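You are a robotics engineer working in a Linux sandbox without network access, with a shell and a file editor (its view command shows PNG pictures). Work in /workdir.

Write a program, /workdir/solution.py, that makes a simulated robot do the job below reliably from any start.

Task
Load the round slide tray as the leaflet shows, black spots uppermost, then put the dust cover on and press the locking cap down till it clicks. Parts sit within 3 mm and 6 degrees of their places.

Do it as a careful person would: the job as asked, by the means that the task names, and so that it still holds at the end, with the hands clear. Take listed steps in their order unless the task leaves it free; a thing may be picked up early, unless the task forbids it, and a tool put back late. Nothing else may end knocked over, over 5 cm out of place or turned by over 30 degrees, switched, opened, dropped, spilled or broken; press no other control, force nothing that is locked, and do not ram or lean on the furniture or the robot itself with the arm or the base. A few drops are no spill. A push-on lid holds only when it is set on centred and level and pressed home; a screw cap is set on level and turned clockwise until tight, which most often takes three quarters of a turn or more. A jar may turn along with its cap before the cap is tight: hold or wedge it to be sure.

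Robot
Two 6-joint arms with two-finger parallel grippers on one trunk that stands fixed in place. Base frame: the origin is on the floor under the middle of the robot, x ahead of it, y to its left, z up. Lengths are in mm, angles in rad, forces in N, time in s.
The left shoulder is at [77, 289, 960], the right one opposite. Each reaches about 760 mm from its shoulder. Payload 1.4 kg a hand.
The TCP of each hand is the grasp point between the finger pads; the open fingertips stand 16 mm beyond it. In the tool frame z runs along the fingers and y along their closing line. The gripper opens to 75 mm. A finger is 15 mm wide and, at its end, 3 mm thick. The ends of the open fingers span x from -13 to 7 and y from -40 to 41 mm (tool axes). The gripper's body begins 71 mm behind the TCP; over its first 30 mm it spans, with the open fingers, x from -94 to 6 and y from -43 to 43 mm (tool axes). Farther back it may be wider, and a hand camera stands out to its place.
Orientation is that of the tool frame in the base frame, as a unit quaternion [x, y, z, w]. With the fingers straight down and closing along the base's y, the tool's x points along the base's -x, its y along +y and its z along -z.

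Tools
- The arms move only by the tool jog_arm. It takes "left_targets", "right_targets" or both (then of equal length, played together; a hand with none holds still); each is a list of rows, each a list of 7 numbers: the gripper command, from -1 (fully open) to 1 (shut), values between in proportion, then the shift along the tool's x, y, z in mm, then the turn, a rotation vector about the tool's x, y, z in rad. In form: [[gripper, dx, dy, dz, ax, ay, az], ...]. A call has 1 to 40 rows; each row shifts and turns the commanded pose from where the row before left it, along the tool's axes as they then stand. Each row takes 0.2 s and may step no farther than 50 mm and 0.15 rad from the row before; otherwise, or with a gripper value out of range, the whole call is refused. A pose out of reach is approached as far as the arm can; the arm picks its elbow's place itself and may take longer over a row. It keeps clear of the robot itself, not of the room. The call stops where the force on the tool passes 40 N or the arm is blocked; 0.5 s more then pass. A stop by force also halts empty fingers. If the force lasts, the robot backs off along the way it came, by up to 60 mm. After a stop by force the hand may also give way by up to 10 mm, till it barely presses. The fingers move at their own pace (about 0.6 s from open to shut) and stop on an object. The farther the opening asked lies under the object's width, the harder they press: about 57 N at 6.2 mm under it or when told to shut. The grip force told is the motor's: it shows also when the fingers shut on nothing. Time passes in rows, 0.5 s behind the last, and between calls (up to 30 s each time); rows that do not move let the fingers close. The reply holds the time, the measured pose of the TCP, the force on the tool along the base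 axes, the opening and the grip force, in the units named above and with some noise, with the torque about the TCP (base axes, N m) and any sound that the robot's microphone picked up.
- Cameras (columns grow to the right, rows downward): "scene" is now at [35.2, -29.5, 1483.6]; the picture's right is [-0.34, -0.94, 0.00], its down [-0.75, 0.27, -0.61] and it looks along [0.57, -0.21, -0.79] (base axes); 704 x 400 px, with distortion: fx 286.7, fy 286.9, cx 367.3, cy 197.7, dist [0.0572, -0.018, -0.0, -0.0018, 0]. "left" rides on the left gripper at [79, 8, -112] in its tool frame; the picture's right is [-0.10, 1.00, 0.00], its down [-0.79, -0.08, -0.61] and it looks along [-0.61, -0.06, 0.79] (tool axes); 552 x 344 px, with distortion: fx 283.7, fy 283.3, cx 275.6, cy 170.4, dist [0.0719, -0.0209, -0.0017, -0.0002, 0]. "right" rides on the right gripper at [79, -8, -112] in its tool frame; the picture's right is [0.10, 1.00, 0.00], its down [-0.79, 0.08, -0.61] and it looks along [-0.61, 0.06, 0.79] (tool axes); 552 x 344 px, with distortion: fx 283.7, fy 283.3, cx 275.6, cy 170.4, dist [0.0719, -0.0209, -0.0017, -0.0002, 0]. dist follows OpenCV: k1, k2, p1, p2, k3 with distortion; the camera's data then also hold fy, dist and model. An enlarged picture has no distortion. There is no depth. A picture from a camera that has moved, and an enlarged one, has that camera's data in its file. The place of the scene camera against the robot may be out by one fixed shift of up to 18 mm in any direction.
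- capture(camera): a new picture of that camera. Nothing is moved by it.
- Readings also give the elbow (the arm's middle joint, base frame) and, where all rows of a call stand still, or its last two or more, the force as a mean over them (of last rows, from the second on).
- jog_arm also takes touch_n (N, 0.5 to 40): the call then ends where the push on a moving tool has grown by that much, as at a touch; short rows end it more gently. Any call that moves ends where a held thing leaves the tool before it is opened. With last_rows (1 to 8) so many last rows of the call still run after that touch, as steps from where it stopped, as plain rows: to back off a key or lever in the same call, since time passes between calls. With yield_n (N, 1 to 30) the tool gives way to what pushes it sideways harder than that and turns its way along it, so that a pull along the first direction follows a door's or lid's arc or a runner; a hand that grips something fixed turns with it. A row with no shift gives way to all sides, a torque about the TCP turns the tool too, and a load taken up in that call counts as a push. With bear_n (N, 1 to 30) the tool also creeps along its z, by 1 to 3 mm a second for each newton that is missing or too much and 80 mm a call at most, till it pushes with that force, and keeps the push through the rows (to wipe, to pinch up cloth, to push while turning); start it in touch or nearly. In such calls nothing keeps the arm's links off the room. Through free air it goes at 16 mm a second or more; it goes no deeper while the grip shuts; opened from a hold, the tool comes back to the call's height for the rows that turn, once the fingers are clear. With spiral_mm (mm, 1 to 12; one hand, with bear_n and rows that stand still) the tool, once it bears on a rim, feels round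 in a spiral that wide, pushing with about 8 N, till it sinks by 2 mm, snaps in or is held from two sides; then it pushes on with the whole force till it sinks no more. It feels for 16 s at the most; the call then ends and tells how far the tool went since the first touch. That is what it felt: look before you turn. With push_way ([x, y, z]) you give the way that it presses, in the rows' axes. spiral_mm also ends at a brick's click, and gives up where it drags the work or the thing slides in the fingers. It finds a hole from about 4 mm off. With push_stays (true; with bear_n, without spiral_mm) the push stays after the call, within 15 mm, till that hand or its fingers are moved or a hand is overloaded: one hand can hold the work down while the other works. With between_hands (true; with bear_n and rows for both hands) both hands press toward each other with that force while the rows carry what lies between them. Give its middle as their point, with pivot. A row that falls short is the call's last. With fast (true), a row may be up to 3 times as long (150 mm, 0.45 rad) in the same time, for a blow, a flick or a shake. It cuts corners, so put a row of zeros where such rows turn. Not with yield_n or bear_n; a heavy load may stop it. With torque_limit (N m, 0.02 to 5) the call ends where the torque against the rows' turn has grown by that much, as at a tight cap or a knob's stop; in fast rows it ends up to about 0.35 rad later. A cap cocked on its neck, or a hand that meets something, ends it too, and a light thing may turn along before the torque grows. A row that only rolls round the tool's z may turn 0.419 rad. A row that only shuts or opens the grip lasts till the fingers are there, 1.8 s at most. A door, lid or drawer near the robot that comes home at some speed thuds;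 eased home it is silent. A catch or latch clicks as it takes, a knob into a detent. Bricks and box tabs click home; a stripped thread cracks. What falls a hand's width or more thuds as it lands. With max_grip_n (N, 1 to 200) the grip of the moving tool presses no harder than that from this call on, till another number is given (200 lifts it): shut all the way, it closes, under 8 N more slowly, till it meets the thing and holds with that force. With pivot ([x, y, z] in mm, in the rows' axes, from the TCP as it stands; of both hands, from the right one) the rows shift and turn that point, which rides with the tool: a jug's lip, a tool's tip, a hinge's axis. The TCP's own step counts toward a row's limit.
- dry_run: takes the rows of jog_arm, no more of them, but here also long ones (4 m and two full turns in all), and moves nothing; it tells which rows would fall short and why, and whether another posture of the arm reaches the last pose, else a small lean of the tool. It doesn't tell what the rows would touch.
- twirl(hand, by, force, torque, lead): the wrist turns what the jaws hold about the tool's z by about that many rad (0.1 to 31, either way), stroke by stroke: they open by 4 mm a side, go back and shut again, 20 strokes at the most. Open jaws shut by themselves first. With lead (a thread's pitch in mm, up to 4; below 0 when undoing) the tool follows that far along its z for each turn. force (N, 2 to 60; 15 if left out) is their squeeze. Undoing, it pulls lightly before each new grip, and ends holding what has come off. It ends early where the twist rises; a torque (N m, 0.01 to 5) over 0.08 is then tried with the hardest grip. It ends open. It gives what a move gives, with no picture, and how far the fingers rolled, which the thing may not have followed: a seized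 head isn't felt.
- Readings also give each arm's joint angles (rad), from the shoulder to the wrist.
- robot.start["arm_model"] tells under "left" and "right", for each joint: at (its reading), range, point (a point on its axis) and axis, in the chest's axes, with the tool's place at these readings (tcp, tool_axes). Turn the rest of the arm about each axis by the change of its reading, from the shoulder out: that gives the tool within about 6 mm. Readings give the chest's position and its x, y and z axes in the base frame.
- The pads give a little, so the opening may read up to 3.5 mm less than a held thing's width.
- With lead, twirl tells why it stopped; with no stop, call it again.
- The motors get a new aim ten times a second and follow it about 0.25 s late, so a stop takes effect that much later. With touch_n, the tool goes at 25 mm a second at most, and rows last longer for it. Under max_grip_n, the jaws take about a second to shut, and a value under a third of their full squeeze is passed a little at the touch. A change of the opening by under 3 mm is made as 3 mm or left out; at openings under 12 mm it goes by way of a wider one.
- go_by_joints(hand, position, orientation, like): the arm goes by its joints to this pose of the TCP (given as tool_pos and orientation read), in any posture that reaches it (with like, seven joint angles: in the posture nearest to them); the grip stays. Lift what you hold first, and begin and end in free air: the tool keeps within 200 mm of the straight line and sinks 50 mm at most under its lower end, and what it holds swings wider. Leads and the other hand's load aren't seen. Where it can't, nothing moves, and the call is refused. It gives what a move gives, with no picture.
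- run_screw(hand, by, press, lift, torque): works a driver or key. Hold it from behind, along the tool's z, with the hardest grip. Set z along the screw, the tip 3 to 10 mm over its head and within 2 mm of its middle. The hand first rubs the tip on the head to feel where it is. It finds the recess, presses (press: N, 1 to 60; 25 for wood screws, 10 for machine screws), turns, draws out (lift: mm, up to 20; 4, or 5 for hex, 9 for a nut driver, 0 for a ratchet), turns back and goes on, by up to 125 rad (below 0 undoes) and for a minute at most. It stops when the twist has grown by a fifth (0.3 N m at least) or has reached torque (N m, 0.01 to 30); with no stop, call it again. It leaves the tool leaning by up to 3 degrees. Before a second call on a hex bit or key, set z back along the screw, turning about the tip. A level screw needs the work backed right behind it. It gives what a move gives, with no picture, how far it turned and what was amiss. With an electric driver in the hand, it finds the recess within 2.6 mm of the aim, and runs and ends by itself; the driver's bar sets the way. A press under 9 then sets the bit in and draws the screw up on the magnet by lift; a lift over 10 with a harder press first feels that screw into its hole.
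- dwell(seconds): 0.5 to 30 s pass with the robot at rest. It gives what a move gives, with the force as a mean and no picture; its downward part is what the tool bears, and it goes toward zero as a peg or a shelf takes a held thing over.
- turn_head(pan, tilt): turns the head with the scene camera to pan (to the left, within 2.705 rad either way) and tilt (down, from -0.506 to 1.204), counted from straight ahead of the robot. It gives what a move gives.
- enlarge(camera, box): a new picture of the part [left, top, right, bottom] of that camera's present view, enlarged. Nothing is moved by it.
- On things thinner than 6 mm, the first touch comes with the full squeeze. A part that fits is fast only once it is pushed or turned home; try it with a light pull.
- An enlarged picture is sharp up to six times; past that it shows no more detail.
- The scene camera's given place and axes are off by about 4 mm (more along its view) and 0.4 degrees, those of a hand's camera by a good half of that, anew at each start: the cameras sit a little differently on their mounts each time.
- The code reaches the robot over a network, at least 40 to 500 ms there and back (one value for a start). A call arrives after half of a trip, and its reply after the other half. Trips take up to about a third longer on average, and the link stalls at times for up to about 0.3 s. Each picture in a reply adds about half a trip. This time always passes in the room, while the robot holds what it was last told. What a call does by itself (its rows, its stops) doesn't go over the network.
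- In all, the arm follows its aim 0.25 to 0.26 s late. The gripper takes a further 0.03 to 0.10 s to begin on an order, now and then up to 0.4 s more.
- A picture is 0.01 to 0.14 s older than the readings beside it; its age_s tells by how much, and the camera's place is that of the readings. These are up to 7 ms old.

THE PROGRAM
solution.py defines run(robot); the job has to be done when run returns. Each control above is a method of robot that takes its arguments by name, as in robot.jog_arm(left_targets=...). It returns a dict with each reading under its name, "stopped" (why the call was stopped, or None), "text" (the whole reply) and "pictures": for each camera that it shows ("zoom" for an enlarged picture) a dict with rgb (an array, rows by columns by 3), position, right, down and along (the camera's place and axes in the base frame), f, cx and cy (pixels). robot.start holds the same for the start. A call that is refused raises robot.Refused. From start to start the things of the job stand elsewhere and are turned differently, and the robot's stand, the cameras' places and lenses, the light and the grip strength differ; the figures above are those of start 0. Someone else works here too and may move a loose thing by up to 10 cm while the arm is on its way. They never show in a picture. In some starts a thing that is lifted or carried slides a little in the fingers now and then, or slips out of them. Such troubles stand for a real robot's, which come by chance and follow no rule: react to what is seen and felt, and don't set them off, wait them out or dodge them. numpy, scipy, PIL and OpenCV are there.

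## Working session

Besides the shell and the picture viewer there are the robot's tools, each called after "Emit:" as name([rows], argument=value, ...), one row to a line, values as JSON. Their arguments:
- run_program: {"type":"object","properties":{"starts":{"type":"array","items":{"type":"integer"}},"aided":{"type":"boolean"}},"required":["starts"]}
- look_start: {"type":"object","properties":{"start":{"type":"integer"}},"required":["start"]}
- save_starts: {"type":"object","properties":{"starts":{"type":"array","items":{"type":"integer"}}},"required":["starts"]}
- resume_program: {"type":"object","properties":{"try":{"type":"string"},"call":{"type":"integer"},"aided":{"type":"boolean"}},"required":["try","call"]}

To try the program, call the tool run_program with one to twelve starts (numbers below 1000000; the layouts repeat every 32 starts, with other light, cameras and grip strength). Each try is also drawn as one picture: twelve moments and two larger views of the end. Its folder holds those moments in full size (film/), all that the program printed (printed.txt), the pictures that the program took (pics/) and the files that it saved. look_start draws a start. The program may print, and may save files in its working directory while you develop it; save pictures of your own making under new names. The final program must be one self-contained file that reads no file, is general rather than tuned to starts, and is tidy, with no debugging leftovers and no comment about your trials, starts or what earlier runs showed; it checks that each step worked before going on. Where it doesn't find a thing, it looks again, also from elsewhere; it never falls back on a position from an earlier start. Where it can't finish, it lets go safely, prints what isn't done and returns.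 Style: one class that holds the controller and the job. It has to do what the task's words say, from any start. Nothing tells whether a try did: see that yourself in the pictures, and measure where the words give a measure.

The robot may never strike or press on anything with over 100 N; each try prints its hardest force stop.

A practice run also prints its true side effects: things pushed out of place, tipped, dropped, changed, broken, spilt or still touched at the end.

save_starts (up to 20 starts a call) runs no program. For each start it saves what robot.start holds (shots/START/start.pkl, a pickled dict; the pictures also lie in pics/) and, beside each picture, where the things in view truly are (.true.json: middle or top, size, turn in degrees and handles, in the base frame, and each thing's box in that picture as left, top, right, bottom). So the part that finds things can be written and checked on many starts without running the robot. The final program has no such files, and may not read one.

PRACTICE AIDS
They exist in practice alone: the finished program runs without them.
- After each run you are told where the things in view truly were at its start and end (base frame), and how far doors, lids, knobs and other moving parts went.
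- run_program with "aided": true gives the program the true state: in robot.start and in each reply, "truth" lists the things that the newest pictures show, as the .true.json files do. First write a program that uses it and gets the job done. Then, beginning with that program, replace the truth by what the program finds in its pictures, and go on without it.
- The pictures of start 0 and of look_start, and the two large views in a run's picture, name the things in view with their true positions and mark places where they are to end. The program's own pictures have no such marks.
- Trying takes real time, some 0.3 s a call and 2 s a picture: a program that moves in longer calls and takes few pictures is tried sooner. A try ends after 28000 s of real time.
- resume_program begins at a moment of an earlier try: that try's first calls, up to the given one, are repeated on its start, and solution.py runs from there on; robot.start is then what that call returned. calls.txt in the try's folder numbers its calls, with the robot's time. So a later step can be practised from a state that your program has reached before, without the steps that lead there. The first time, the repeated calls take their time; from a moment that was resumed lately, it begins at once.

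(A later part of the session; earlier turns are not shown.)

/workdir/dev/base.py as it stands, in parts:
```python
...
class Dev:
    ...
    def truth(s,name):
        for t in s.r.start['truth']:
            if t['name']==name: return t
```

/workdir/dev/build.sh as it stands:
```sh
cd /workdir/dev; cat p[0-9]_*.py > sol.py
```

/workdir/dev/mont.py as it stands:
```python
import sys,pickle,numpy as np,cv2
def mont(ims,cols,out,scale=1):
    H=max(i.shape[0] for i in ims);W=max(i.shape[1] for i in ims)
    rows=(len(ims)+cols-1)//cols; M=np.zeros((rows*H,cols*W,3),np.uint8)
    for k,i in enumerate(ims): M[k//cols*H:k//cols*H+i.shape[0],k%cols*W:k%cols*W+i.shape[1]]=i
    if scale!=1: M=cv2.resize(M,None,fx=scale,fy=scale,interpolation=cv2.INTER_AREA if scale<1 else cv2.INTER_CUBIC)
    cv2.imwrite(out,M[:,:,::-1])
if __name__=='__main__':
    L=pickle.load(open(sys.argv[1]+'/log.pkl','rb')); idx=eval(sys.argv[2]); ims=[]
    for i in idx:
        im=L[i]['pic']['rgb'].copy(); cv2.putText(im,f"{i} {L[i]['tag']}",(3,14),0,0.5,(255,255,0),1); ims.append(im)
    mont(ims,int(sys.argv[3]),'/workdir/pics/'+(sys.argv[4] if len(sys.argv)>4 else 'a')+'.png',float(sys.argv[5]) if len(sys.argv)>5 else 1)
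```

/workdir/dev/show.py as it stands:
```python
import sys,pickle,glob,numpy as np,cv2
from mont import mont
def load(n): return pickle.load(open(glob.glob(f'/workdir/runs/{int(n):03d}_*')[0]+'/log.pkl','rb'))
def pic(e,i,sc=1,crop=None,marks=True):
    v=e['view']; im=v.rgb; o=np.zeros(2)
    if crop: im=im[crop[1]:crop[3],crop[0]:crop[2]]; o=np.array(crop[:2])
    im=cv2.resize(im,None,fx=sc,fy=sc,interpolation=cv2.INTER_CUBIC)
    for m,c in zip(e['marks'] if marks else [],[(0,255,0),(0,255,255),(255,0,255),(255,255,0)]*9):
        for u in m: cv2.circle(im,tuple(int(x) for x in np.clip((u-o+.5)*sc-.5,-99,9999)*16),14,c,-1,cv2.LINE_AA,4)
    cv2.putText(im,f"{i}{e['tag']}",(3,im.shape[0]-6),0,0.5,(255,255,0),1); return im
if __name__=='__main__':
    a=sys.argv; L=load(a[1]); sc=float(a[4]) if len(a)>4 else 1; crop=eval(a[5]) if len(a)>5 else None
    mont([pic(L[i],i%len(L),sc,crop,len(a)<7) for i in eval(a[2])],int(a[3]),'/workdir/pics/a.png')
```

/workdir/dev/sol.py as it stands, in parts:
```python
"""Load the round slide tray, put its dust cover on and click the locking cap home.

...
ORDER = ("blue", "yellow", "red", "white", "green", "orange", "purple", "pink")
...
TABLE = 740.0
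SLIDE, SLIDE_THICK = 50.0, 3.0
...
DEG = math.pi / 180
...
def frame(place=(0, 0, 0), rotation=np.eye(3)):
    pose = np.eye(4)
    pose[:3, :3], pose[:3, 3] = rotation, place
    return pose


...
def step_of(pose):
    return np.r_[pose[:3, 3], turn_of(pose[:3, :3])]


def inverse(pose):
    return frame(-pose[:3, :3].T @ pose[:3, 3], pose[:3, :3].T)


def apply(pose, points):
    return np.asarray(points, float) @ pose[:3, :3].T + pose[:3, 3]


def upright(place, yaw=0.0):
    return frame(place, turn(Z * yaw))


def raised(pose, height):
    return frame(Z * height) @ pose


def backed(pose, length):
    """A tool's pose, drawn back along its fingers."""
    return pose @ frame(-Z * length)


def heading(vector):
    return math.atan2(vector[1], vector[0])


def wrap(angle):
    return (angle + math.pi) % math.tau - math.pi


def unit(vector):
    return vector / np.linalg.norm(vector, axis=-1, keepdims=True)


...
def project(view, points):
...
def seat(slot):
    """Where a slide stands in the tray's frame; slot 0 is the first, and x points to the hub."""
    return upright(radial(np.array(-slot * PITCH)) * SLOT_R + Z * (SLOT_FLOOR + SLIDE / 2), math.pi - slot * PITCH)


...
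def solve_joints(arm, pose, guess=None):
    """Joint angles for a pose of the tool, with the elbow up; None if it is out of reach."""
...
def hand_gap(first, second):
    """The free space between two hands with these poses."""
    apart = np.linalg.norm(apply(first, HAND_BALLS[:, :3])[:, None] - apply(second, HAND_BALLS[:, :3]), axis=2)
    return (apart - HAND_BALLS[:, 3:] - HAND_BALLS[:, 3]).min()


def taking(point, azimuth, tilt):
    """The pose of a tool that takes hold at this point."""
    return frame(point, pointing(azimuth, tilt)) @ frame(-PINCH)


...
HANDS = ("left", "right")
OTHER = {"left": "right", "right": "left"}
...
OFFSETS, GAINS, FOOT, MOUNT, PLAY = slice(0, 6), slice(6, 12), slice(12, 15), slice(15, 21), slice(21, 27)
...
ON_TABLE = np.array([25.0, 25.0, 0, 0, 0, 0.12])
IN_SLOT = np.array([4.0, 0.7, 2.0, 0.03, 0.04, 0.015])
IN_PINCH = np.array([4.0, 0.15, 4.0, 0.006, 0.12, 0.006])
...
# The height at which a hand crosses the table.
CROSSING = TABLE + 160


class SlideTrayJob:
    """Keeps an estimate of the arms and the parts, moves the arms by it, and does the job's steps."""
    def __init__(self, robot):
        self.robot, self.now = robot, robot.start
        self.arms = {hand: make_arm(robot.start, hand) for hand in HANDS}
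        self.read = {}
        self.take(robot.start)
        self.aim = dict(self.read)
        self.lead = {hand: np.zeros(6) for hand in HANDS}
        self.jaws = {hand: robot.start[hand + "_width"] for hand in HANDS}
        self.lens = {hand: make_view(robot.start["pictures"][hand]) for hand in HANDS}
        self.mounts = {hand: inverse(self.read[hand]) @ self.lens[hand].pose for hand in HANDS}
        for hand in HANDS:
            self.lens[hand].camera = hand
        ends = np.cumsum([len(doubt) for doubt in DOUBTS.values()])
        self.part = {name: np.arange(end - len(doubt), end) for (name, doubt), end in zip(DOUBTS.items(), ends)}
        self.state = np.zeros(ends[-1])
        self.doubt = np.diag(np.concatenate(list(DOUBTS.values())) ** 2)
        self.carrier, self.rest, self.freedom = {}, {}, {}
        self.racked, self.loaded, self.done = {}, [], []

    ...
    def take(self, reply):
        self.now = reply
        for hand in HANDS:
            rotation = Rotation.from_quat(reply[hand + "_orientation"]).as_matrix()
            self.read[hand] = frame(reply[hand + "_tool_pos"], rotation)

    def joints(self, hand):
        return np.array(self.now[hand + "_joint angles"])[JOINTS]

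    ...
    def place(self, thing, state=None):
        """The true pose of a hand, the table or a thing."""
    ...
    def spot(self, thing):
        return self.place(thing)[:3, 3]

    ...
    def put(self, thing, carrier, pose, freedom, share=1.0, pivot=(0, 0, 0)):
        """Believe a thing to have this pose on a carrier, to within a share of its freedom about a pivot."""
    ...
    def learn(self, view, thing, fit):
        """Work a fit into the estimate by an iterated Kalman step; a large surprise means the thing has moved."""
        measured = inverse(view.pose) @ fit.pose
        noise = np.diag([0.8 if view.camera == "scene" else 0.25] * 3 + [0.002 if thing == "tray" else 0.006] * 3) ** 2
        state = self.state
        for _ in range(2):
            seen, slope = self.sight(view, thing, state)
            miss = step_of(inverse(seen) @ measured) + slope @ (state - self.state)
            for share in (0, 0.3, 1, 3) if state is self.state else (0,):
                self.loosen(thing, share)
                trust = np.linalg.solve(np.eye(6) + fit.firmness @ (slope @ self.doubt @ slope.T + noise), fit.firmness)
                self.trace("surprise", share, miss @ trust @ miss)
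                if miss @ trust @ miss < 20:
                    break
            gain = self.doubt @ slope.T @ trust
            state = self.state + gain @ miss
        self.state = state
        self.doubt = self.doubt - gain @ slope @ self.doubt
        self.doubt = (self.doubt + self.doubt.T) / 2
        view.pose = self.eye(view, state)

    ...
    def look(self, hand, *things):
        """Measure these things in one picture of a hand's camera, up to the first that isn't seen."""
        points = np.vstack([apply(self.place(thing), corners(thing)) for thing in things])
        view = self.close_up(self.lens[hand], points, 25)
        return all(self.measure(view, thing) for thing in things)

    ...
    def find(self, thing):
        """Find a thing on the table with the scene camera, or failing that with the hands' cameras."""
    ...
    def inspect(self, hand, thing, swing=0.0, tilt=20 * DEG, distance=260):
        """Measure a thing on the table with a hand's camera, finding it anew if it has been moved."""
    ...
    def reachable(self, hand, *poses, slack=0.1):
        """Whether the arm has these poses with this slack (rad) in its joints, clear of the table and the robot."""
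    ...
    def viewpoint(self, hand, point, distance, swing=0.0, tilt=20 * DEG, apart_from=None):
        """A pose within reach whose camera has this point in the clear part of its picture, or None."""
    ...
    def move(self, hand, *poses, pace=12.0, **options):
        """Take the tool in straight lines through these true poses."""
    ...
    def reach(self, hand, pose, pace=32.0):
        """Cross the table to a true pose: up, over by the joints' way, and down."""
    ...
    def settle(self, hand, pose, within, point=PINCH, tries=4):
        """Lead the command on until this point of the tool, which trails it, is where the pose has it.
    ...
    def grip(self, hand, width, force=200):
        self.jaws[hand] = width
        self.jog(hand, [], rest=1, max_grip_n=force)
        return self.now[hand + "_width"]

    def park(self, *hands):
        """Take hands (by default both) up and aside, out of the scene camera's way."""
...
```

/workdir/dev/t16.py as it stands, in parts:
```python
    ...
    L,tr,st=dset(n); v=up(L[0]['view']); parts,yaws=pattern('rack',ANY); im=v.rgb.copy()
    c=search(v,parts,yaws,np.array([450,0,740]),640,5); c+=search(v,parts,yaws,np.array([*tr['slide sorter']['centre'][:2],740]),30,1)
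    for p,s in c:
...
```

```bash
cd /workdir/dev; cat > wrap.py <<'E'
import sys,pickle,time,copy,traceback; sys.path.insert(0,'/workdir/dev')
from sol import *
np.set_printoptions(precision=1,suppress=True,linewidth=190)
NAMES={'tray':'round slide tray','cover':'dust cover','cap':'locking cap','rack':'slide sorter',**{c:c+' slide' for c in ORDER}}
class Spy:
    def __init__(s,robot): s.r=robot; s.start=robot.start; s.Refused=robot.Refused; s.n=0; s.truth={}
    def __getattr__(s,name):
        f=getattr(s.r,name)
        def g(**k):
            out=f(**k); s.n+=1
            for t in out.get('truth') or []: s.truth[t['name']]=t
            for line in out['text'].split('\n'):
                if any(w in line for w in ('sound','click','thud','heard')): print('   SOUND',s.n,line[:200])
            return out
        return g
class Dev(SlideTrayJob):
    verbose=True
    def __init__(s,robot):
        s.log=[]; super().__init__(Spy(robot))
    def picture(s,camera,box=None):
        v=super().picture(camera,box); s.log.append(dict(view=v,tag=' '+camera[0],now={k:x for k,x in s.now.items() if k not in('text','pictures')},marks=[],
            places={t:s.place(t) for t in HANDS+tuple(s.carrier)},pose0=v.pose.copy(),loaded=list(s.loaded),racked=dict(s.racked),truth=copy.deepcopy(s.robot.truth),snap=s.snap())); return v
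    def snap(s): return copy.deepcopy({k:v for k,v in s.__dict__.items() if k not in('log','robot','now','lens')})
    def tag(s,t,**k): s.log[-1]['tag']+=t; s.log[-1].update(k)
    def trace(s,kind,*a):
        if kind=='fit':
            view,thing,fit,model=a; i=[x['view'] is view for x in s.log].index(True); e=s.log[i]
            e['tag']+=' '+thing; e['marks'].append(project(view,apply(fit.pose,model(apply(inverse(fit.pose),view.pose[:3,3]))[:,:3])))
            d=step_of(inverse(s.place(thing))@fit.pose)
            print(f"#{i} {view.camera} {thing} n={fit.agree} share={fit.share:.2f}",d[:3],d[3:]/DEG)
        elif kind=='settle':
            if s.verbose: print('    settle',a[0],a[1]/DEG)
        elif kind=='surprise':
            if a[1]>20: print('    surprise',a[0],round(a[1]))
        else: print(f"[{s.robot.n}] t={s.now['clock']}",kind,*[np.round(x,2) if isinstance(x,(float,np.ndarray)) else x for x in a])
    def save(s):
        for e in s.log:
            v=e['view']; v.smooth=None; v.layers={}
        pickle.dump(s.log,open('log.pkl','wb'))
    def mark(s,name):
        pickle.dump(s.snap()|dict(lens=s.lens),open(f'snap_{s.robot.n}_{name}.pkl','wb')); s.trace('MARK',name)
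    def restore(s,path):
        now=s.now; s.__dict__.update(pickle.load(open(path,'rb'))); s.take(now); s.robot.n=int(path.split('snap_')[1].split('_')[0])
    def load(s,slot):
        s.mark(f'slot{slot}'); return super().load(slot)
    def fit_cover(s):
        s.mark('cover'); return super().fit_cover()
    def lock_cap(s):
        s.mark('cap'); return super().lock_cap()
    def cal(s):
        for h in HANDS:
            x=s.state[s.part[h]]; print(h,'off',x[OFFSETS]/DEG,'gain%',x[GAINS]*100,'foot',x[FOOT],'mount',x[MOUNT][:3],x[MOUNT][3:]/DEG)
        print('scene',s.state[s.part['scene']][:3],'table',s.state[s.part['table']])
def dev(robot,go,snap=None):
    out=sys.stdout; sys.stdout=open('trace.txt','w',buffering=1); j=Dev(robot); t0=time.process_time()
    try:
        if snap: j.restore(snap)
        go(j)
    except Exception: traceback.print_exc(file=sys.stdout); print(traceback.format_exc()[-300:],file=out)
    finally:
        j.cal(); print('cpu',time.process_time()-t0,'clock',j.now['clock'],'calls',j.robot.n,'pics',len(j.log)); j.save(); sys.stdout=out
E
cat > p5_job.py <<'E'

    # ------------------------------------------------------------ holding things

    def carrying(self, thing, pose):
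        """The pose of the tool that brings a held thing to this pose."""
        return pose @ inverse(self.place(thing)) @ self.place(self.carrier[thing])

    def bring(self, thing, pose, within, point, pace=8.0):
        """Move a held thing till this point of it is within tolerances of where the pose has it."""
        hand, goal = self.carrier[thing], self.carrying(thing, pose)
        point = apply(inverse(goal) @ pose, point)
        return self.move(hand, goal, pace=pace) and self.settle(hand, goal, within, point)

    def watch(self, hand, things, azimuth):
        """Measure things with the free hand's camera, as nearly across this direction as it can."""
        other, point = OTHER[hand], self.spot(things[-1])
        across = wrap(2 * (azimuth + math.pi / 2 - self.bearing(other, point))) / 2
        pose = self.viewpoint(other, point, 350, np.clip(across, -0.6, 0.6), 25 * DEG, self.place(hand))
        if pose is None:
            return False
        if np.linalg.norm(self.spot(other) - pose[:3, 3]) > 45 or hand_gap(self.place(other), self.place(hand)) < 40:
            self.reach(other, pose)
        return self.look(other, *things)

    # ------------------------------------------------------------ the tray

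    def survey(self):
        """Find all parts, and learn the arms' errors from views of the tray."""
        self.find("tray")
        self.racked = dict.fromkeys(range(8), "any")
        for thing in ("rack", "cover", "cap"):
            self.find(thing)
        for hand in HANDS:
            for swing, tilt in ((0, 15), (40, 20), (-40, 30)):
                self.inspect(hand, "tray", swing * DEG, tilt * DEG)
            self.park(hand)

    def pin_grasp(self, hand, swing, tilt):
        point = self.spot("tray") + Z * PIN_HOLD
        return taking(point, self.bearing(hand, point) + swing, tilt)

    def turn_tray(self, angle):
        """Turn the tray by its pin, by as much of this angle as one stroke allows."""
        for stroke, tilt, hand in [(np.clip(angle, -most, most), tilt * DEG, hand) for most in (1.7, 1.1, 0.6)
                                   for tilt in range(15, 56, 10) for hand in HANDS[::-1]]:
            poses = [self.pin_grasp(hand, swing, tilt) for swing in np.linspace(-stroke / 2, stroke / 2, 9)]
            if self.reachable(hand, *poses[::4], raised(poses[0], 60), raised(poses[-1], 60)):
                break
        else:
            raise RuntimeError("the tray can't be turned")
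        self.trace("turn", hand, stroke / DEG, tilt / DEG)
        self.park(OTHER[hand])
        self.grip(hand, 40)
        self.reach(hand, raised(poses[0], 60))
        if not self.look(hand, "tray"):
            return self.find("tray")
        poses = [self.pin_grasp(hand, swing, tilt) for swing in np.linspace(-stroke / 2, stroke / 2, 9)]
        self.move(hand, poses[0])
        self.settle(hand, poses[0], (1.5, 1.5, 2))
        self.trace("pin", self.grip(hand, 0))
        before = self.place(hand)
        self.move(hand, *poses[1:], pace=30)
        tray = self.place(hand) @ inverse(before) @ self.place("tray")
        self.put("tray", "table", tray, ON_TABLE, 0.4)
        self.grip(hand, 40)
        self.move(hand, raised(self.place(hand), 60))
        if not self.look(hand, "tray"):
            self.find("tray")

    # ------------------------------------------------------------ the slides

    def facings(self, hand, tilt):
        """The swings, from the line of the arm, at which it can set a slide into the tray."""
        tray, swings = self.spot("tray"), []
        for swing in np.arange(-50, 51, 10) * DEG:
            azimuth = self.bearing(hand, tray) + swing
            pose = taking(apply(upright(tray, azimuth + math.pi) @ seat(0), SLIDE_HOLD), azimuth, tilt)
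            if self.reachable(hand, pose, raised(pose, 100)):
                swings.append(swing)
        return swings

    def slide_grasp(self, colour, azimuth, tilt):
        """The tool's pose at a standing slide, pointing along it as nearly towards azimuth as it can."""
        pose = self.place(colour)
        return taking(apply(pose, SLIDE_HOLD), azimuth + wrap(2 * (heading(pose[:3, 0]) - azimuth)) / 2, tilt)

    def plan_slide(self, colour):
        """The hand and tilt that best suit taking a slide and setting it into the tray, and their swings there."""
        ways = []
        for hand in HANDS:
            bearing = self.bearing(hand, self.spot(colour))
            for tilt in np.arange(25, 56, 5) * DEG:
                grasp = self.slide_grasp(colour, bearing, tilt)
                if self.reachable(hand, grasp, backed(grasp, 55), raised(grasp, 70)):
                    swings = self.facings(hand, tilt)
                    askew = abs(wrap(heading(grasp[:3, 2]) - bearing))
                    if len(swings) > 3:
                        ways.append((tilt + 0.3 * askew - 0.04 * len(swings), hand, tilt, swings))
        if not ways:
            raise RuntimeError(f"no arm can take the {colour} slide to the tray")
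        return min(ways)[1:]

    def pick_slide(self, hand, colour, tilt):
        """Pinch a standing slide near its top and lift it out; False if the hand comes away empty."""
        base, bearing = self.carrier[colour], self.bearing(hand, self.spot(colour))
        self.park(OTHER[hand])
        self.grip(hand, 24)
        self.reach(hand, backed(self.slide_grasp(colour, bearing, tilt), 55))
        if not self.look(hand, base, colour):
            self.find(base)
            return False
        grasp = self.slide_grasp(colour, bearing, tilt)
        self.move(hand, grasp)
        self.settle(hand, grasp, (1.5, 0.8, 1.5))
        width = self.grip(hand, 0)
        self.trace("pinched", width)
        if not 0.8 < width < 6:
            self.grip(hand, 24)
            self.move(hand, backed(grasp, 55))
            return False
        tool = self.place(hand)
        local = inverse(tool) @ self.place(colour)
        up = unit(local[:3, 2] * [1, 0, 1])
        self.put(colour, hand, tool @ frame(local[:3, 3] * [1, 0, 1], np.c_[np.cross(Y, up), Y, up]), IN_PINCH, 0.3, SLIDE_HOLD)
        self.racked = {index: other for index, other in self.racked.items() if other != colour}
        self.loaded = [slot for slot in self.loaded if ORDER[slot] != colour]
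        self.move(hand, raised(grasp, 25), raised(grasp, 70))
        self.trace("lifted", self.now[hand + "_width"])
        return True

    def insert_slide(self, hand, slot):
        """Lower the held slide into its slot, a little inward of the outer wall, and let go of it."""
        colour, foot = ORDER[slot], -Z * SLIDE / 2

        def over(height, inward=0.0):
            return self.place("tray") @ seat(slot) @ frame([inward, 0, height])

        self.reach(hand, self.carrying(colour, over(100)))
        if not self.look(hand, "tray", colour):
            raise RuntimeError("lost at the tray")
        self.move(hand, self.carrying(colour, over(38, 2.5)))
        self.watch(hand, ("tray", colour), heading(over(0)[:3, 0]))
        for _ in range(3):
            self.look(hand, "tray", colour)
            self.bring(colour, over(29, 2.5), (1.2, 0.5, 1.5), foot)
            self.move(hand, self.carrying(colour, over(14, 2.5)), pace=5)
            miss = step_of(inverse(over(14, 2.5)) @ self.place(colour))
            self.trace("entered", miss[:3], miss[3:] / DEG)
            if miss[2] < 6:
                break
            self.move(hand, self.carrying(colour, over(38, 2.5)))
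        else:
            raise RuntimeError("blocked")
        self.bring(colour, over(1, 0.5), (1.0, 1.5, 1.5), foot, pace=5)
        self.grip(hand, 13)
        self.put(colour, "tray", over(0), IN_SLOT, 0.5)
        self.loaded.append(slot)
        self.move(hand, backed(self.place(hand), 50))
        self.look(hand, "tray", colour)
        self.watch(hand, ("tray", colour), heading(over(0)[:3, 0]))
        miss = step_of(inverse(over(0)) @ self.place(colour))
        self.trace("seated", colour, miss[:3], miss[3:] / DEG)

    def load(self, slot):
        colour = ORDER[slot]
        for _ in range(8):
            hand, tilt, swings = self.plan_slide(colour)
            swing = wrap(heading((self.place("tray") @ seat(slot))[:3, 0]) - self.bearing(hand, self.spot("tray")))
            self.trace("plan", colour, hand, tilt / DEG, swings[0] / DEG, swings[-1] / DEG, swing / DEG)
            if not swings[0] <= swing <= swings[-1]:
                self.turn_tray(wrap(min(swings[-1] - 10 * DEG, 32 * DEG) - swing))
            elif self.pick_slide(hand, colour, tilt):
                return self.insert_slide(hand, slot)
        raise RuntimeError(f"the {colour} slide could not be loaded")
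E
python3 - <<'E'
s=open('/workdir/dev/p4_ctrl.py').read()
s=s.replace('''CROSSING = TABLE + 160
''','''CROSSING = TABLE + 160
# Where things are held: a slide in its own frame, the others by height over their foot.
SLIDE_HOLD, PIN_HOLD, COVER_HOLD, CAP_HOLD = np.array([0, 0, 16.0]), 75.0, 28.0, 13.0
''')
open('/workdir/dev/p4_ctrl.py','w').write(s)
E
sh build.sh; python3 -c "import wrap"
cat > /workdir/solution.py <<'E'
import sys; sys.path.insert(0,'/workdir/dev')
from wrap import *
def go(j):
    j.survey()
    for slot in range(3): j.load(slot)
def run(robot): dev(robot,go)
E
```

```text
(no output)
```

Emit:
run_program(starts=[5], aided=true)

```text
start 5: the program ran to its end; ended at 196 s after 113 calls; force stops 0; side effects: talk slide blue is still touched; picture: runs/014_start5/film.png
truly, at the start (base frame, mm): round slide tray middle [493.0, -115.0, 784.0], turned -48.0 degrees; blue slide middle [516.0, 155.0, 771.0], turned -103.0 degrees; yellow slide middle [541.0, 260.0, 771.0], turned -103.0 degrees; red slide middle [499.0, 85.0, 771.0], turned -103.0 degrees; white slide middle [558.0, 330.0, 771.0], turned -103.0 degrees; green slide middle [533.0, 225.0, 771.0], turned -103.0 degrees; orange slide middle [508.0, 120.0, 771.0], turned -103.0 degrees; purple slide middle [550.0, 295.0, 771.0], turned -103.0 degrees; pink slide middle [525.0, 190.0, 771.0], turned -103.0 degrees; dust cover middle [495.0, -363.0, 757.0], turned 97.0 degrees; locking cap middle [633.0, -343.0, 750.0], turned -44.0 degrees; black divider middle [444.0, 630.0, 756.0], turned -90.0 degrees; front cover middle [535.0, 630.0, 756.0], turned -90.0 degrees; yellow ticket pad middle [448.0, 800.0, 758.0], turned -90.0 degrees; ribbed board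 middle [535.0, 715.0, 747.0], turned -90.0 degrees; slide sorter middle [529.0, 207.0, 751.0], turned -103.0 degrees
truly, at the end (base frame, mm): round slide tray middle [505.0, -115.0, 784.0], turned -83.0 degrees; blue slide middle [452.0, -121.0, 809.0], turned -83.0 degrees; yellow slide middle [541.0, 259.0, 771.0], turned -103.0 degrees; red slide middle [499.0, 84.0, 771.0], turned -103.0 degrees; white slide middle [558.0, 329.0, 771.0], turned -103.0 degrees; green slide middle [533.0, 224.0, 771.0], turned -103.0 degrees; orange slide middle [508.0, 119.0, 771.0], turned -103.0 degrees; purple slide middle [549.0, 294.0, 771.0], turned -103.0 degrees; pink slide middle [524.0, 189.0, 771.0], turned -103.0 degrees; dust cover middle [495.0, -363.0, 757.0], turned 97.0 degrees; locking cap middle [633.0, -343.0, 750.0], turned -44.0 degrees; slide sorter middle [529.0, 207.0, 751.0], turned -103.0 degrees; slide leaflet middle [763.0, 138.0, 873.0], turned -91.0 degrees; type leaflet middle [786.0, -325.0, 873.0], turned 90.0 degrees
t)
                                  ~~~~~~~~~~~~^^^^^^
  File "/workdir/dev/sol.py", line 1223, in load
    return self.insert_slide(hand, slot)
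           ~~~~~~~~~~~~~~~~~^^^^^^^^^^^^
  File "/workdir/dev/sol.py", line 1203, in insert_slide
    raise RuntimeError("blocked")
RuntimeError: blocked
```

```bash
cd /workdir; cat runs/014_start5/trace.txt; cd dev; python3 show.py 14 "range(-9,0)" 3 1
```

```text
[0] t=0.0 find tray
#1 scene tray n=358 share=0.90 [ 2.6 -0.1 -2.1] [ 0.  -0.1 11.5]
[5] t=8.2 steps 7
[5] t=8.2 find rack
#3 scene rack n=224 share=0.97 [ 2.1  1.6 -2.2] [ 0.1 -0.1 -1.5]
[8] t=10.2 find cover
#5 scene cover n=86 share=0.91 [-6.8 -2.1  0.1] [ 0.   0.1 -0.1]
[11] t=12.5 find cap
#7 scene cap n=39 share=0.97 [-5.7  1.6 -0. ] [-0.  0. -0.]
#8 left tray n=305 share=0.96 [27.7 -8.5  7.1] [ 1.8 -2.9  5.1]
#9 left tray n=287 share=0.95 [-0.1 -1.   1.2] [-0. -0.  0.]
#10 left tray n=291 share=0.95 [-2.3  0.9 -0.5] [ 0.3 -0.   0.3]
#11 right tray n=292 share=0.87 [ 14.6 -15.6   1.6] [-3.3  0.4 -2. ]
#12 right tray n=290 share=0.84 [-0.5 -0.6  0.6] [ 0.1 -0.  -0.2]
#13 right tray n=277 share=0.90 [ 3.6 -0.   0.1] [-0.5  0.1 -0. ]
[28] t=54.9 MARK slot0
[28] t=54.9 plan blue left 30.0 -30.0 40.0 84.53
[28] t=54.9 turn right -54.53 15.0
#14 right tray n=235 share=0.88 [-0.7 -1.2 -0.3] [-0.  -0.1  0.2]
    settle [-2.1  2.2 -5.3] [-0.6  0.4 -0.1]
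    settle [0.5 0.3 1.1] [-0.1 -0.1 -0.1]
[34] t=66.0 pin 11.6
#15 right tray n=262 share=0.92 [ 1.9 -0.3  0.2] [-0.1 -0.1 -8.4]
[38] t=71.7 steps 2
[38] t=71.7 plan blue left 25.0 -20.0 20.0 83.61
[38] t=71.7 turn right -73.61 15.0
#16 right tray n=222 share=0.86 [-0.6  1.3  0.1] [ 0.  -0.1  0. ]
    settle [-0.3  0.8 -3.8] [-0.4  0.5  0. ]
    settle [0.5 0.7 1.4] [ 0.2  0.1 -0.2]
[44] t=81.6 pin 11.2
#17 right tray n=239 share=0.85 [0.8 0.3 0.2] [-0.1 -0.1  8.8]
[48] t=88.9 steps 2
[48] t=88.9 plan blue left 25.0 -20.0 20.0 80.79
[48] t=88.9 turn right -70.79 15.0
#18 right tray n=230 share=0.87 [-0.8  0.1 -0.1] [ 0.1 -0.  -0. ]
    settle [-0.9  1.6 -3.2] [-0.3  0.5 -0.1]
    settle [0.2 0.1 0.7] [-0.1  0.2  0.1]
[54] t=98.8 pin 11.2
#19 right tray n=254 share=0.90 [ 1.3 -0.2  0.2] [-0.1 -0.1  6.2]
[58] t=106.1 steps 2
[58] t=106.1 plan blue left 25.0 -20.0 20.0 77.54
[58] t=106.1 turn right -67.54 15.0
#20 right tray n=229 share=0.87 [-0.5 -0.2 -0.1] [-0. -0.  0.]
    settle [-2.2  0.9 -3.4] [-0.5  0.4 -0. ]
    settle [ 0.5 -0.8  1.7] [ 0.2 -0.1  0.1]
[64] t=116.0 pin 11.4
#21 right tray n=273 share=0.93 [ 1.1  0.5 -0. ] [-0.  -0.1 -8.8]
[68] t=123.4 steps 2
[68] t=123.4 plan blue left 25.0 -20.0 20.0 62.56
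[68] t=123.4 turn right -52.56 15.0
#22 right tray n=225 share=0.87 [-0.3 -0.4 -0.1] [-0.  -0.   0.1]
    settle [-1.2  1.3 -2.7] [-0.4  0.6 -0.2]
    settle [ 0.1 -0.5  1.6] [ 0.3 -0.2  0.1]
[74] t=133.7 pin 11.4
#23 right tray n=248 share=0.91 [-0.3  0.6  0. ] [-0.1 -0.1  7.5]
[78] t=139.4 plan blue left 30.0 -30.0 30.0 18.93
#24 left rack n=178 share=0.94 [ 0.7  0.5 -1.3] [ 0.3  0.1 -0. ]
#24 left blue n=38 share=0.97 [-0.2 -0.5 -0.2] [-0.7  0.3 -0.3]
    settle [ 1.   0.7 -1.5] [ 0.4 -0.3  0.3]
    settle [-1.9  1.1 -1.6] [-0.   0.6  0.2]
    settle [ 0.2  0.6 -0.4] [-0.2  0.2 -0.3]
[86] t=156.2 pinched 2.0
[87] t=158.6 lifted 2.0
#25 left tray n=261 share=0.94 [ 1.5 -1.8  0.1] [-0.  -0.1  0.4]
[89] t=161.9 steps 1
#25 left blue n=35 share=0.81 [ 0.1  0.2 -0.1] [-0.  -0.8 -0.1]
#26 right tray n=185 share=0.80 [ 0.6 -0.1  0.1] [-0.  -0.1 -0. ]
#26 right blue n=37 share=0.70 [-5.3  2.1  1.1] [0.1 0.6 0.3]
#27 left tray n=234 share=0.94 [ 0.3  2.4 -0.5] [-0.1 -0.1 -0.1]
#27 left blue n=32 share=0.74 [ 0.  -0.7 -0. ] [-0.2  0.1 -0.5]
    settle [ 0.  -0.9 -2.1] [-0.8  0.  -0.5]
    settle [-0.1 -1.3 -5.4] [-0.3  0.  -0.3]
    settle [ 0.2 -0.6  2.2] [-0.2  0.  -0.4]
    settle [-0.7 -0.   1.7] [ 0.1  0.3 -0.2]
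    settle [ 0.7 -1.3  1.1] [ 0.3  0.  -0.1]
[99] t=179.0 entered [ 3.5 -0.9 11.6] [-0.2 -1.7  0.2]
#28 left tray n=233 share=0.95 [-0.7 -1.5 -0.8] [-0.1 -0.1  0.2]
#28 left blue n=28 share=0.65 [ 0.6  0.4 -0.5] [ 0.1 -1.5 -0.1]
    settle [ 3.  -1.   3.5] [ 0.4 -0.  -0.4]
    settle [1.9 0.7 3.6] [-0.1 -0.4 -0.1]
    settle [-0.7  2.2 -5. ] [-0.4  0.1  0.3]
    settle [-1.6  1.7 -3.2] [-0.3  0.2  0.3]
    settle [ 1.  -1.1  1. ] [ 0.3 -0.  -0.1]
[107] t=188.2 entered [ 3.5 -2.2 12.1] [-0.5 -1.2  0.2]
#29 left tray n=244 share=0.96 [-0.9 -0.4 -0.5] [-0.1 -0.1  0.1]
#29 left blue n=28 share=0.65 [ 0.5  0.2 -0.3] [ 0.1 -1.1 -0.1]
    settle [-1.2 -1.5  0.7] [ 0.5  0.5 -0.1]
    settle [-0.4 -0.   1. ] [-0.1 -0.1 -0.1]
[112] t=194.4 entered [ 3.2 -2.7 12.3] [-0.6 -1.  -0.1]
Traceback (most recent call last):
  File "/workdir/dev/wrap.py", line 58, in dev
    go(j)
    ~~^^^
  File "solution.py", line 5, in go
    for slot in range(3): j.load(slot)
                          ~~~~~~^^^^^^
  File "/workdir/dev/wrap.py", line 45, in load
    s.mark(f'slot{slot}'); return super().load(slot)
                                  ~~~~~~~~~~~~^^^^^^
  File "/workdir/dev/sol.py", line 1223, in load
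    return self.insert_slide(hand, slot)
           ~~~~~~~~~~~~~~~~~^^^^^^^^^^^^
  File "/workdir/dev/sol.py", line 1203, in insert_slide
    raise RuntimeError("blocked")
RuntimeError: blocked
left off [-0.1  0.5 -0.6  1.2  0.2 -6.3] gain% [-0.3  0.8  0.1  0.3  0.   0. ] foot [16.6 -2.1  1.3] mount [0.1 0.6 1.4] [ 0.  -0.1 -0.2]
right off [ 0.5  0.3 -0.2 -0.7  3.1 -1.8] gain% [ 0.4 -0.2 -0.3  0.3  0.2  0. ] foot [11.6  4.3 -0.7] mount [ 2.1 -1.3 -0.9] [-0.1  0.  -0.1]
scene [-4.2 -3.2  3.4] table [-0.7]
cpu 9.394854512 clock 195.8 calls 113 pics 30
```

View /workdir/pics/a.png

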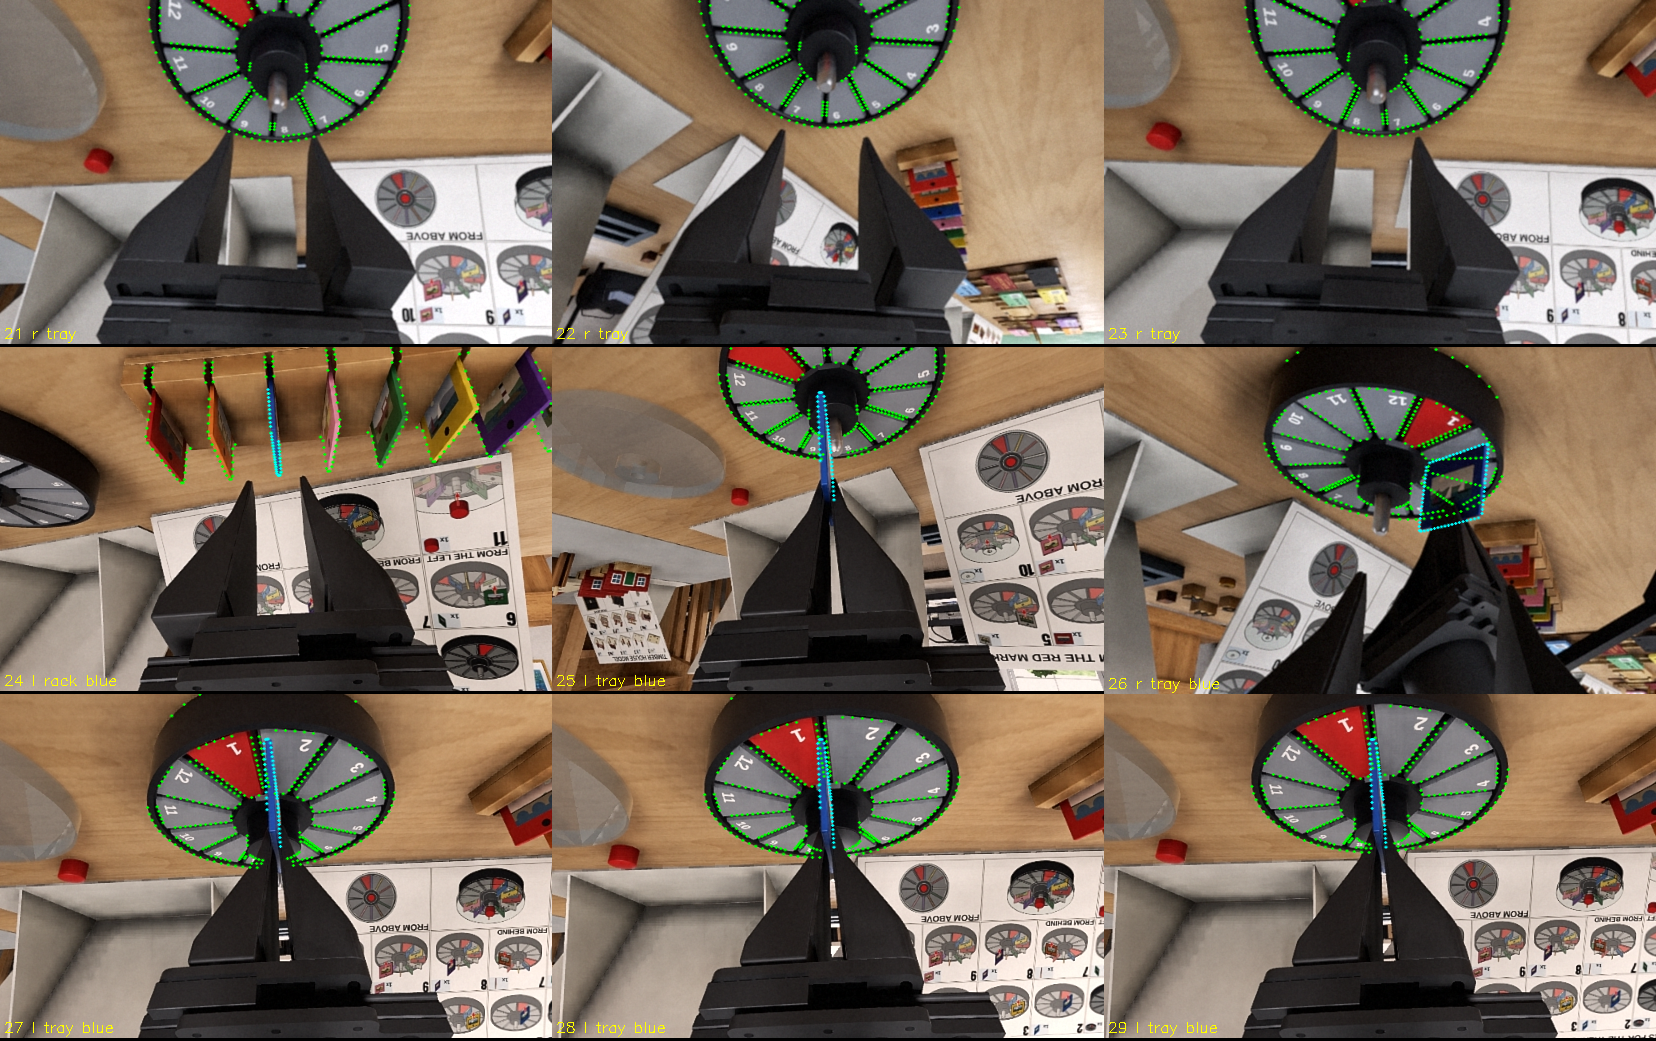

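```bash
cd /workdir/dev; cat > t20.py <<'E'
from show import *
L=load(14)
def g(i,crop,sc,marks=False,gam=0.45):
    e=dict(L[i]); import copy; v=copy.copy(e['view']); v.rgb=(255*(v.rgb/255.)**gam).astype(np.uint8); e['view']=v
    return pic(e,i,sc,crop,marks)
mont([g(21,(200,0,360,130),5),g(26,(230,50,390,180),5),g(27,(190,30,350,160),5),g(27,(190,30,350,160),5,True,0.8)],2,'/workdir/pics/a.png')
E
python3 t20.py
```

```text
(no output)
```

View /workdir/pics/a.png

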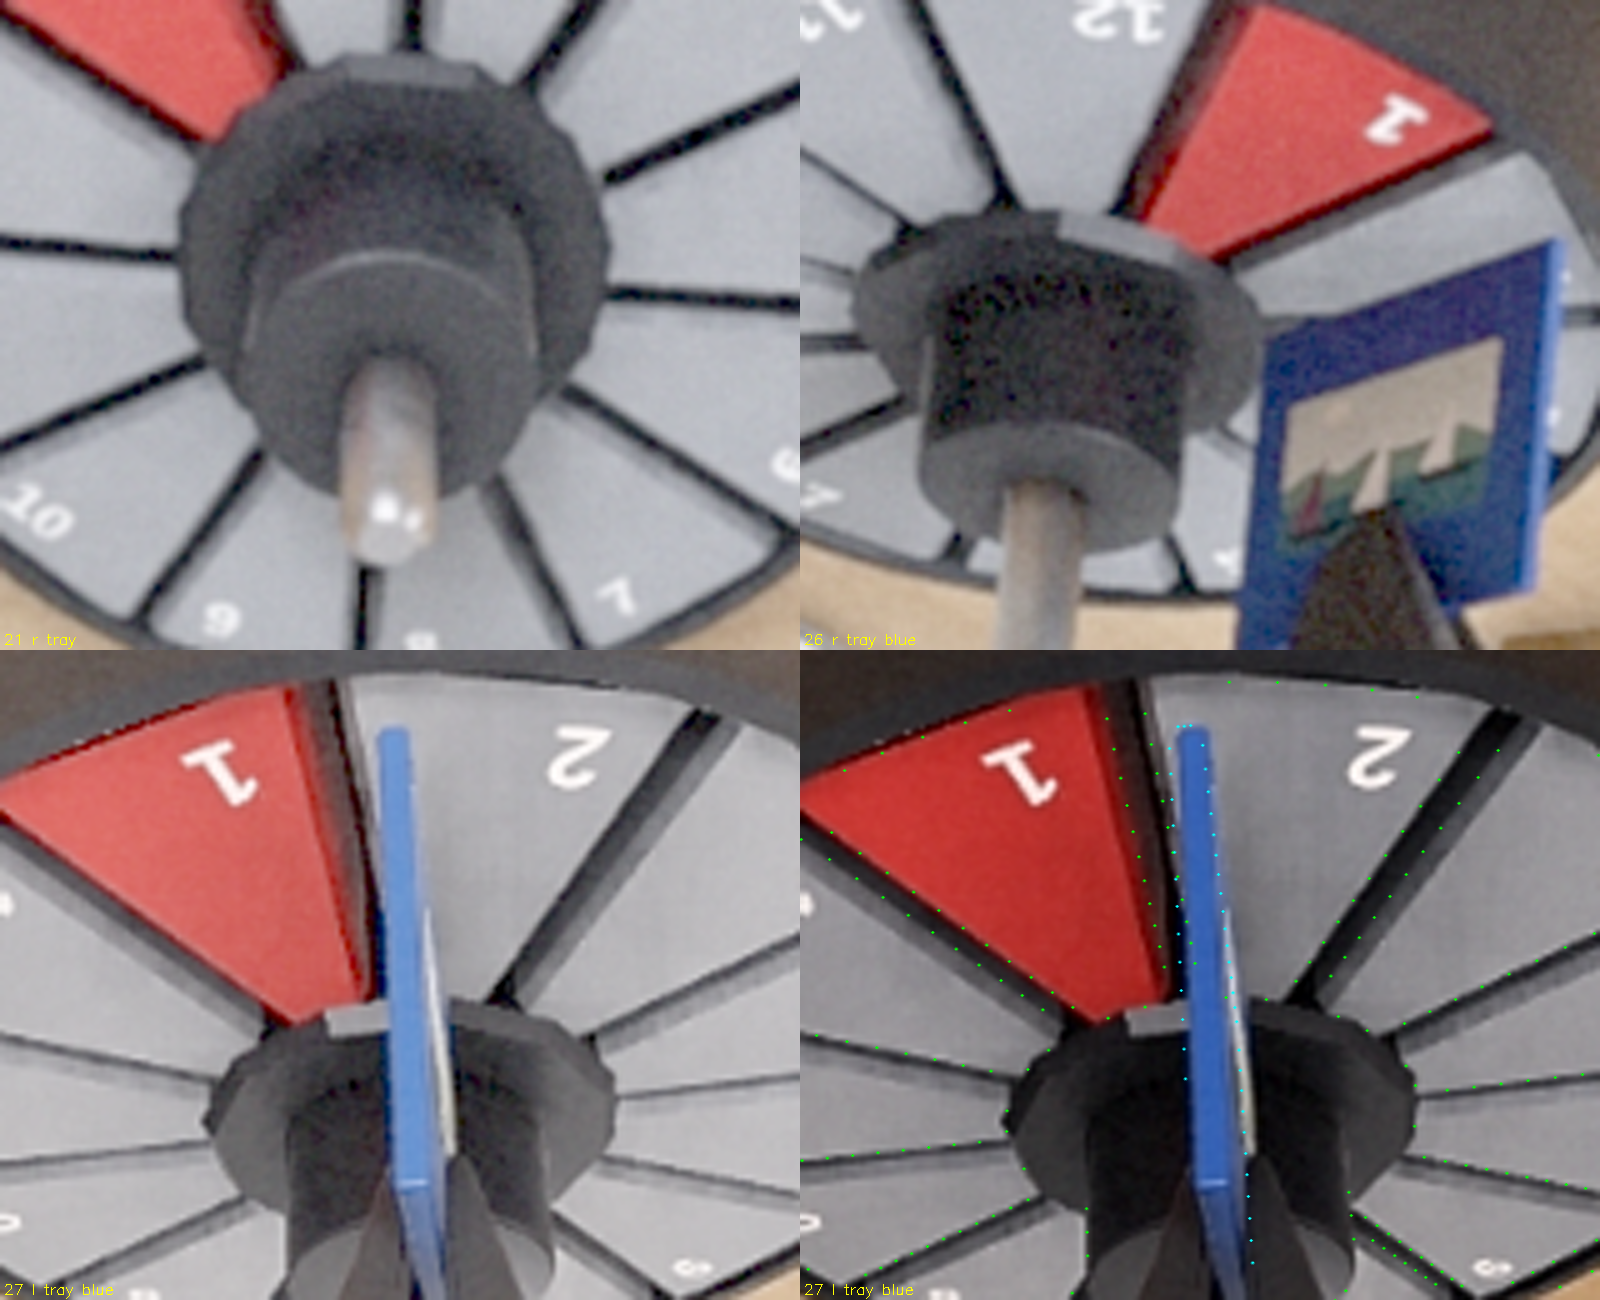

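```bash
cd /workdir
cat > solution.py <<'E'
import sys; sys.path.insert(0,'/workdir/dev')
from wrap import *
def go(j):
    h='left'; rec=[]
    def note(tag):
        q=solve_joints(j.arms[h],j.aim[h],j.joints(h)); rec.append(dict(tag=tag,t=j.now['clock'],aim=j.aim[h].copy(),read=j.read[h].copy(),qc=q,q=j.joints(h),qr=solve_joints(j.arms[h],j.read[h],j.joints(h))))
    j.park('right')
    p=taking(np.array([440,-80,900.]),-30*DEG,30*DEG)
    j.reach(h,p); note('reach')
    for k in range(4): j.take(j.robot.dwell(seconds=0.5)); note('dwell')
    a=np.array([np.cos(-30*DEG),np.sin(-30*DEG),0]); c=np.cross(Z,a)
    for name,d in (('z',-Z),('z',Z),('a',a),('a',-a),('c',c),('c',-c)):
        for k in range(7):
            j.jog(h,[frame(d*1.5)@j.aim[h]],rest=1); note(name+str(int(d@(a+c+Z))))
        for k in range(3): j.take(j.robot.dwell(seconds=0.5)); note('dwell')
    for name,d in (('Z',-Z),('Z',Z),('A',a),('A',-a),('C',c),('C',-c),('Z',-Z),('Z',-Z),('Z',-Z)):
        j.jog(h,[frame(d*s)@j.aim[h] for s in (5,10,15)],rest=1); note(name+str(int(d@(a+c+Z))))
        j.take(j.robot.dwell(seconds=1)); note('dwell')
    pickle.dump(rec,open('rec.pkl','wb'))
    A=np.array([a,c,Z])
    np.set_printoptions(precision=2)
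    for r in rec: print(f"{r['tag']:6} {r['t']:5.1f}",A@(r['aim'][:3,3]-p[:3,3]),A@(r['read'][:3,3]-r['aim'][:3,3]),(r['qr']-r['qc'])*1000)
def run(robot): dev(robot,go)
E
```

```text
(no output)
```

Emit:
run_program(starts=[5])

```text
start 5: the program ran to its end; ended at 104 s after 84 calls; force stops 0; side effects: none; picture: runs/015_start5/film.png
truly, at the start (base frame, mm): round slide tray middle [493.0, -115.0, 784.0], turned -48.0 degrees; blue slide middle [516.0, 155.0, 771.0], turned -103.0 degrees; yellow slide middle [541.0, 260.0, 771.0], turned -103.0 degrees; red slide middle [499.0, 85.0, 771.0], turned -103.0 degrees; white slide middle [558.0, 330.0, 771.0], turned -103.0 degrees; green slide middle [533.0, 225.0, 771.0], turned -103.0 degrees; orange slide middle [508.0, 120.0, 771.0], turned -103.0 degrees; purple slide middle [550.0, 295.0, 771.0], turned -103.0 degrees; pink slide middle [525.0, 190.0, 771.0], turned -103.0 degrees; dust cover middle [495.0, -363.0, 757.0], turned 97.0 degrees; locking cap middle [633.0, -343.0, 750.0], turned -44.0 degrees; black divider middle [444.0, 630.0, 756.0], turned -90.0 degrees; front cover middle [535.0, 630.0, 756.0], turned -90.0 degrees; yellow ticket pad middle [448.0, 800.0, 758.0], turned -90.0 degrees; ribbed board middle [535.0, 715.0, 747.0], turned -90.0 degrees; slide sorter middle [529.0, 207.0, 751.0], turned -103.0 degrees
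truly, at the end (base frame, mm): round slide tray middle [493.0, -115.0, 784.0], turned -48.0 degrees; blue slide middle [516.0, 155.0, 771.0], turned -103.0 degrees; red slide middle [499.0, 85.0, 771.0], turned -103.0 degrees; white slide middle [558.0, 330.0, 771.0], turned -103.0 degrees; orange slide middle [508.0, 120.0, 771.0], turned -103.0 degrees; purple slide middle [550.0, 295.0, 771.0], turned -103.0 degrees; dust cover middle [495.0, -363.0, 757.0], turned 97.0 degrees; locking cap middle [633.0, -343.0, 750.0], turned -44.0 degrees; slide sorter middle [529.0, 207.0, 751.0], turned -103.0 degrees; slide leaflet middle [763.0, 138.0, 873.0], turned -91.0 degrees; type leaflet middle [786.0, -325.0, 873.0], turned 90.0 degrees
```

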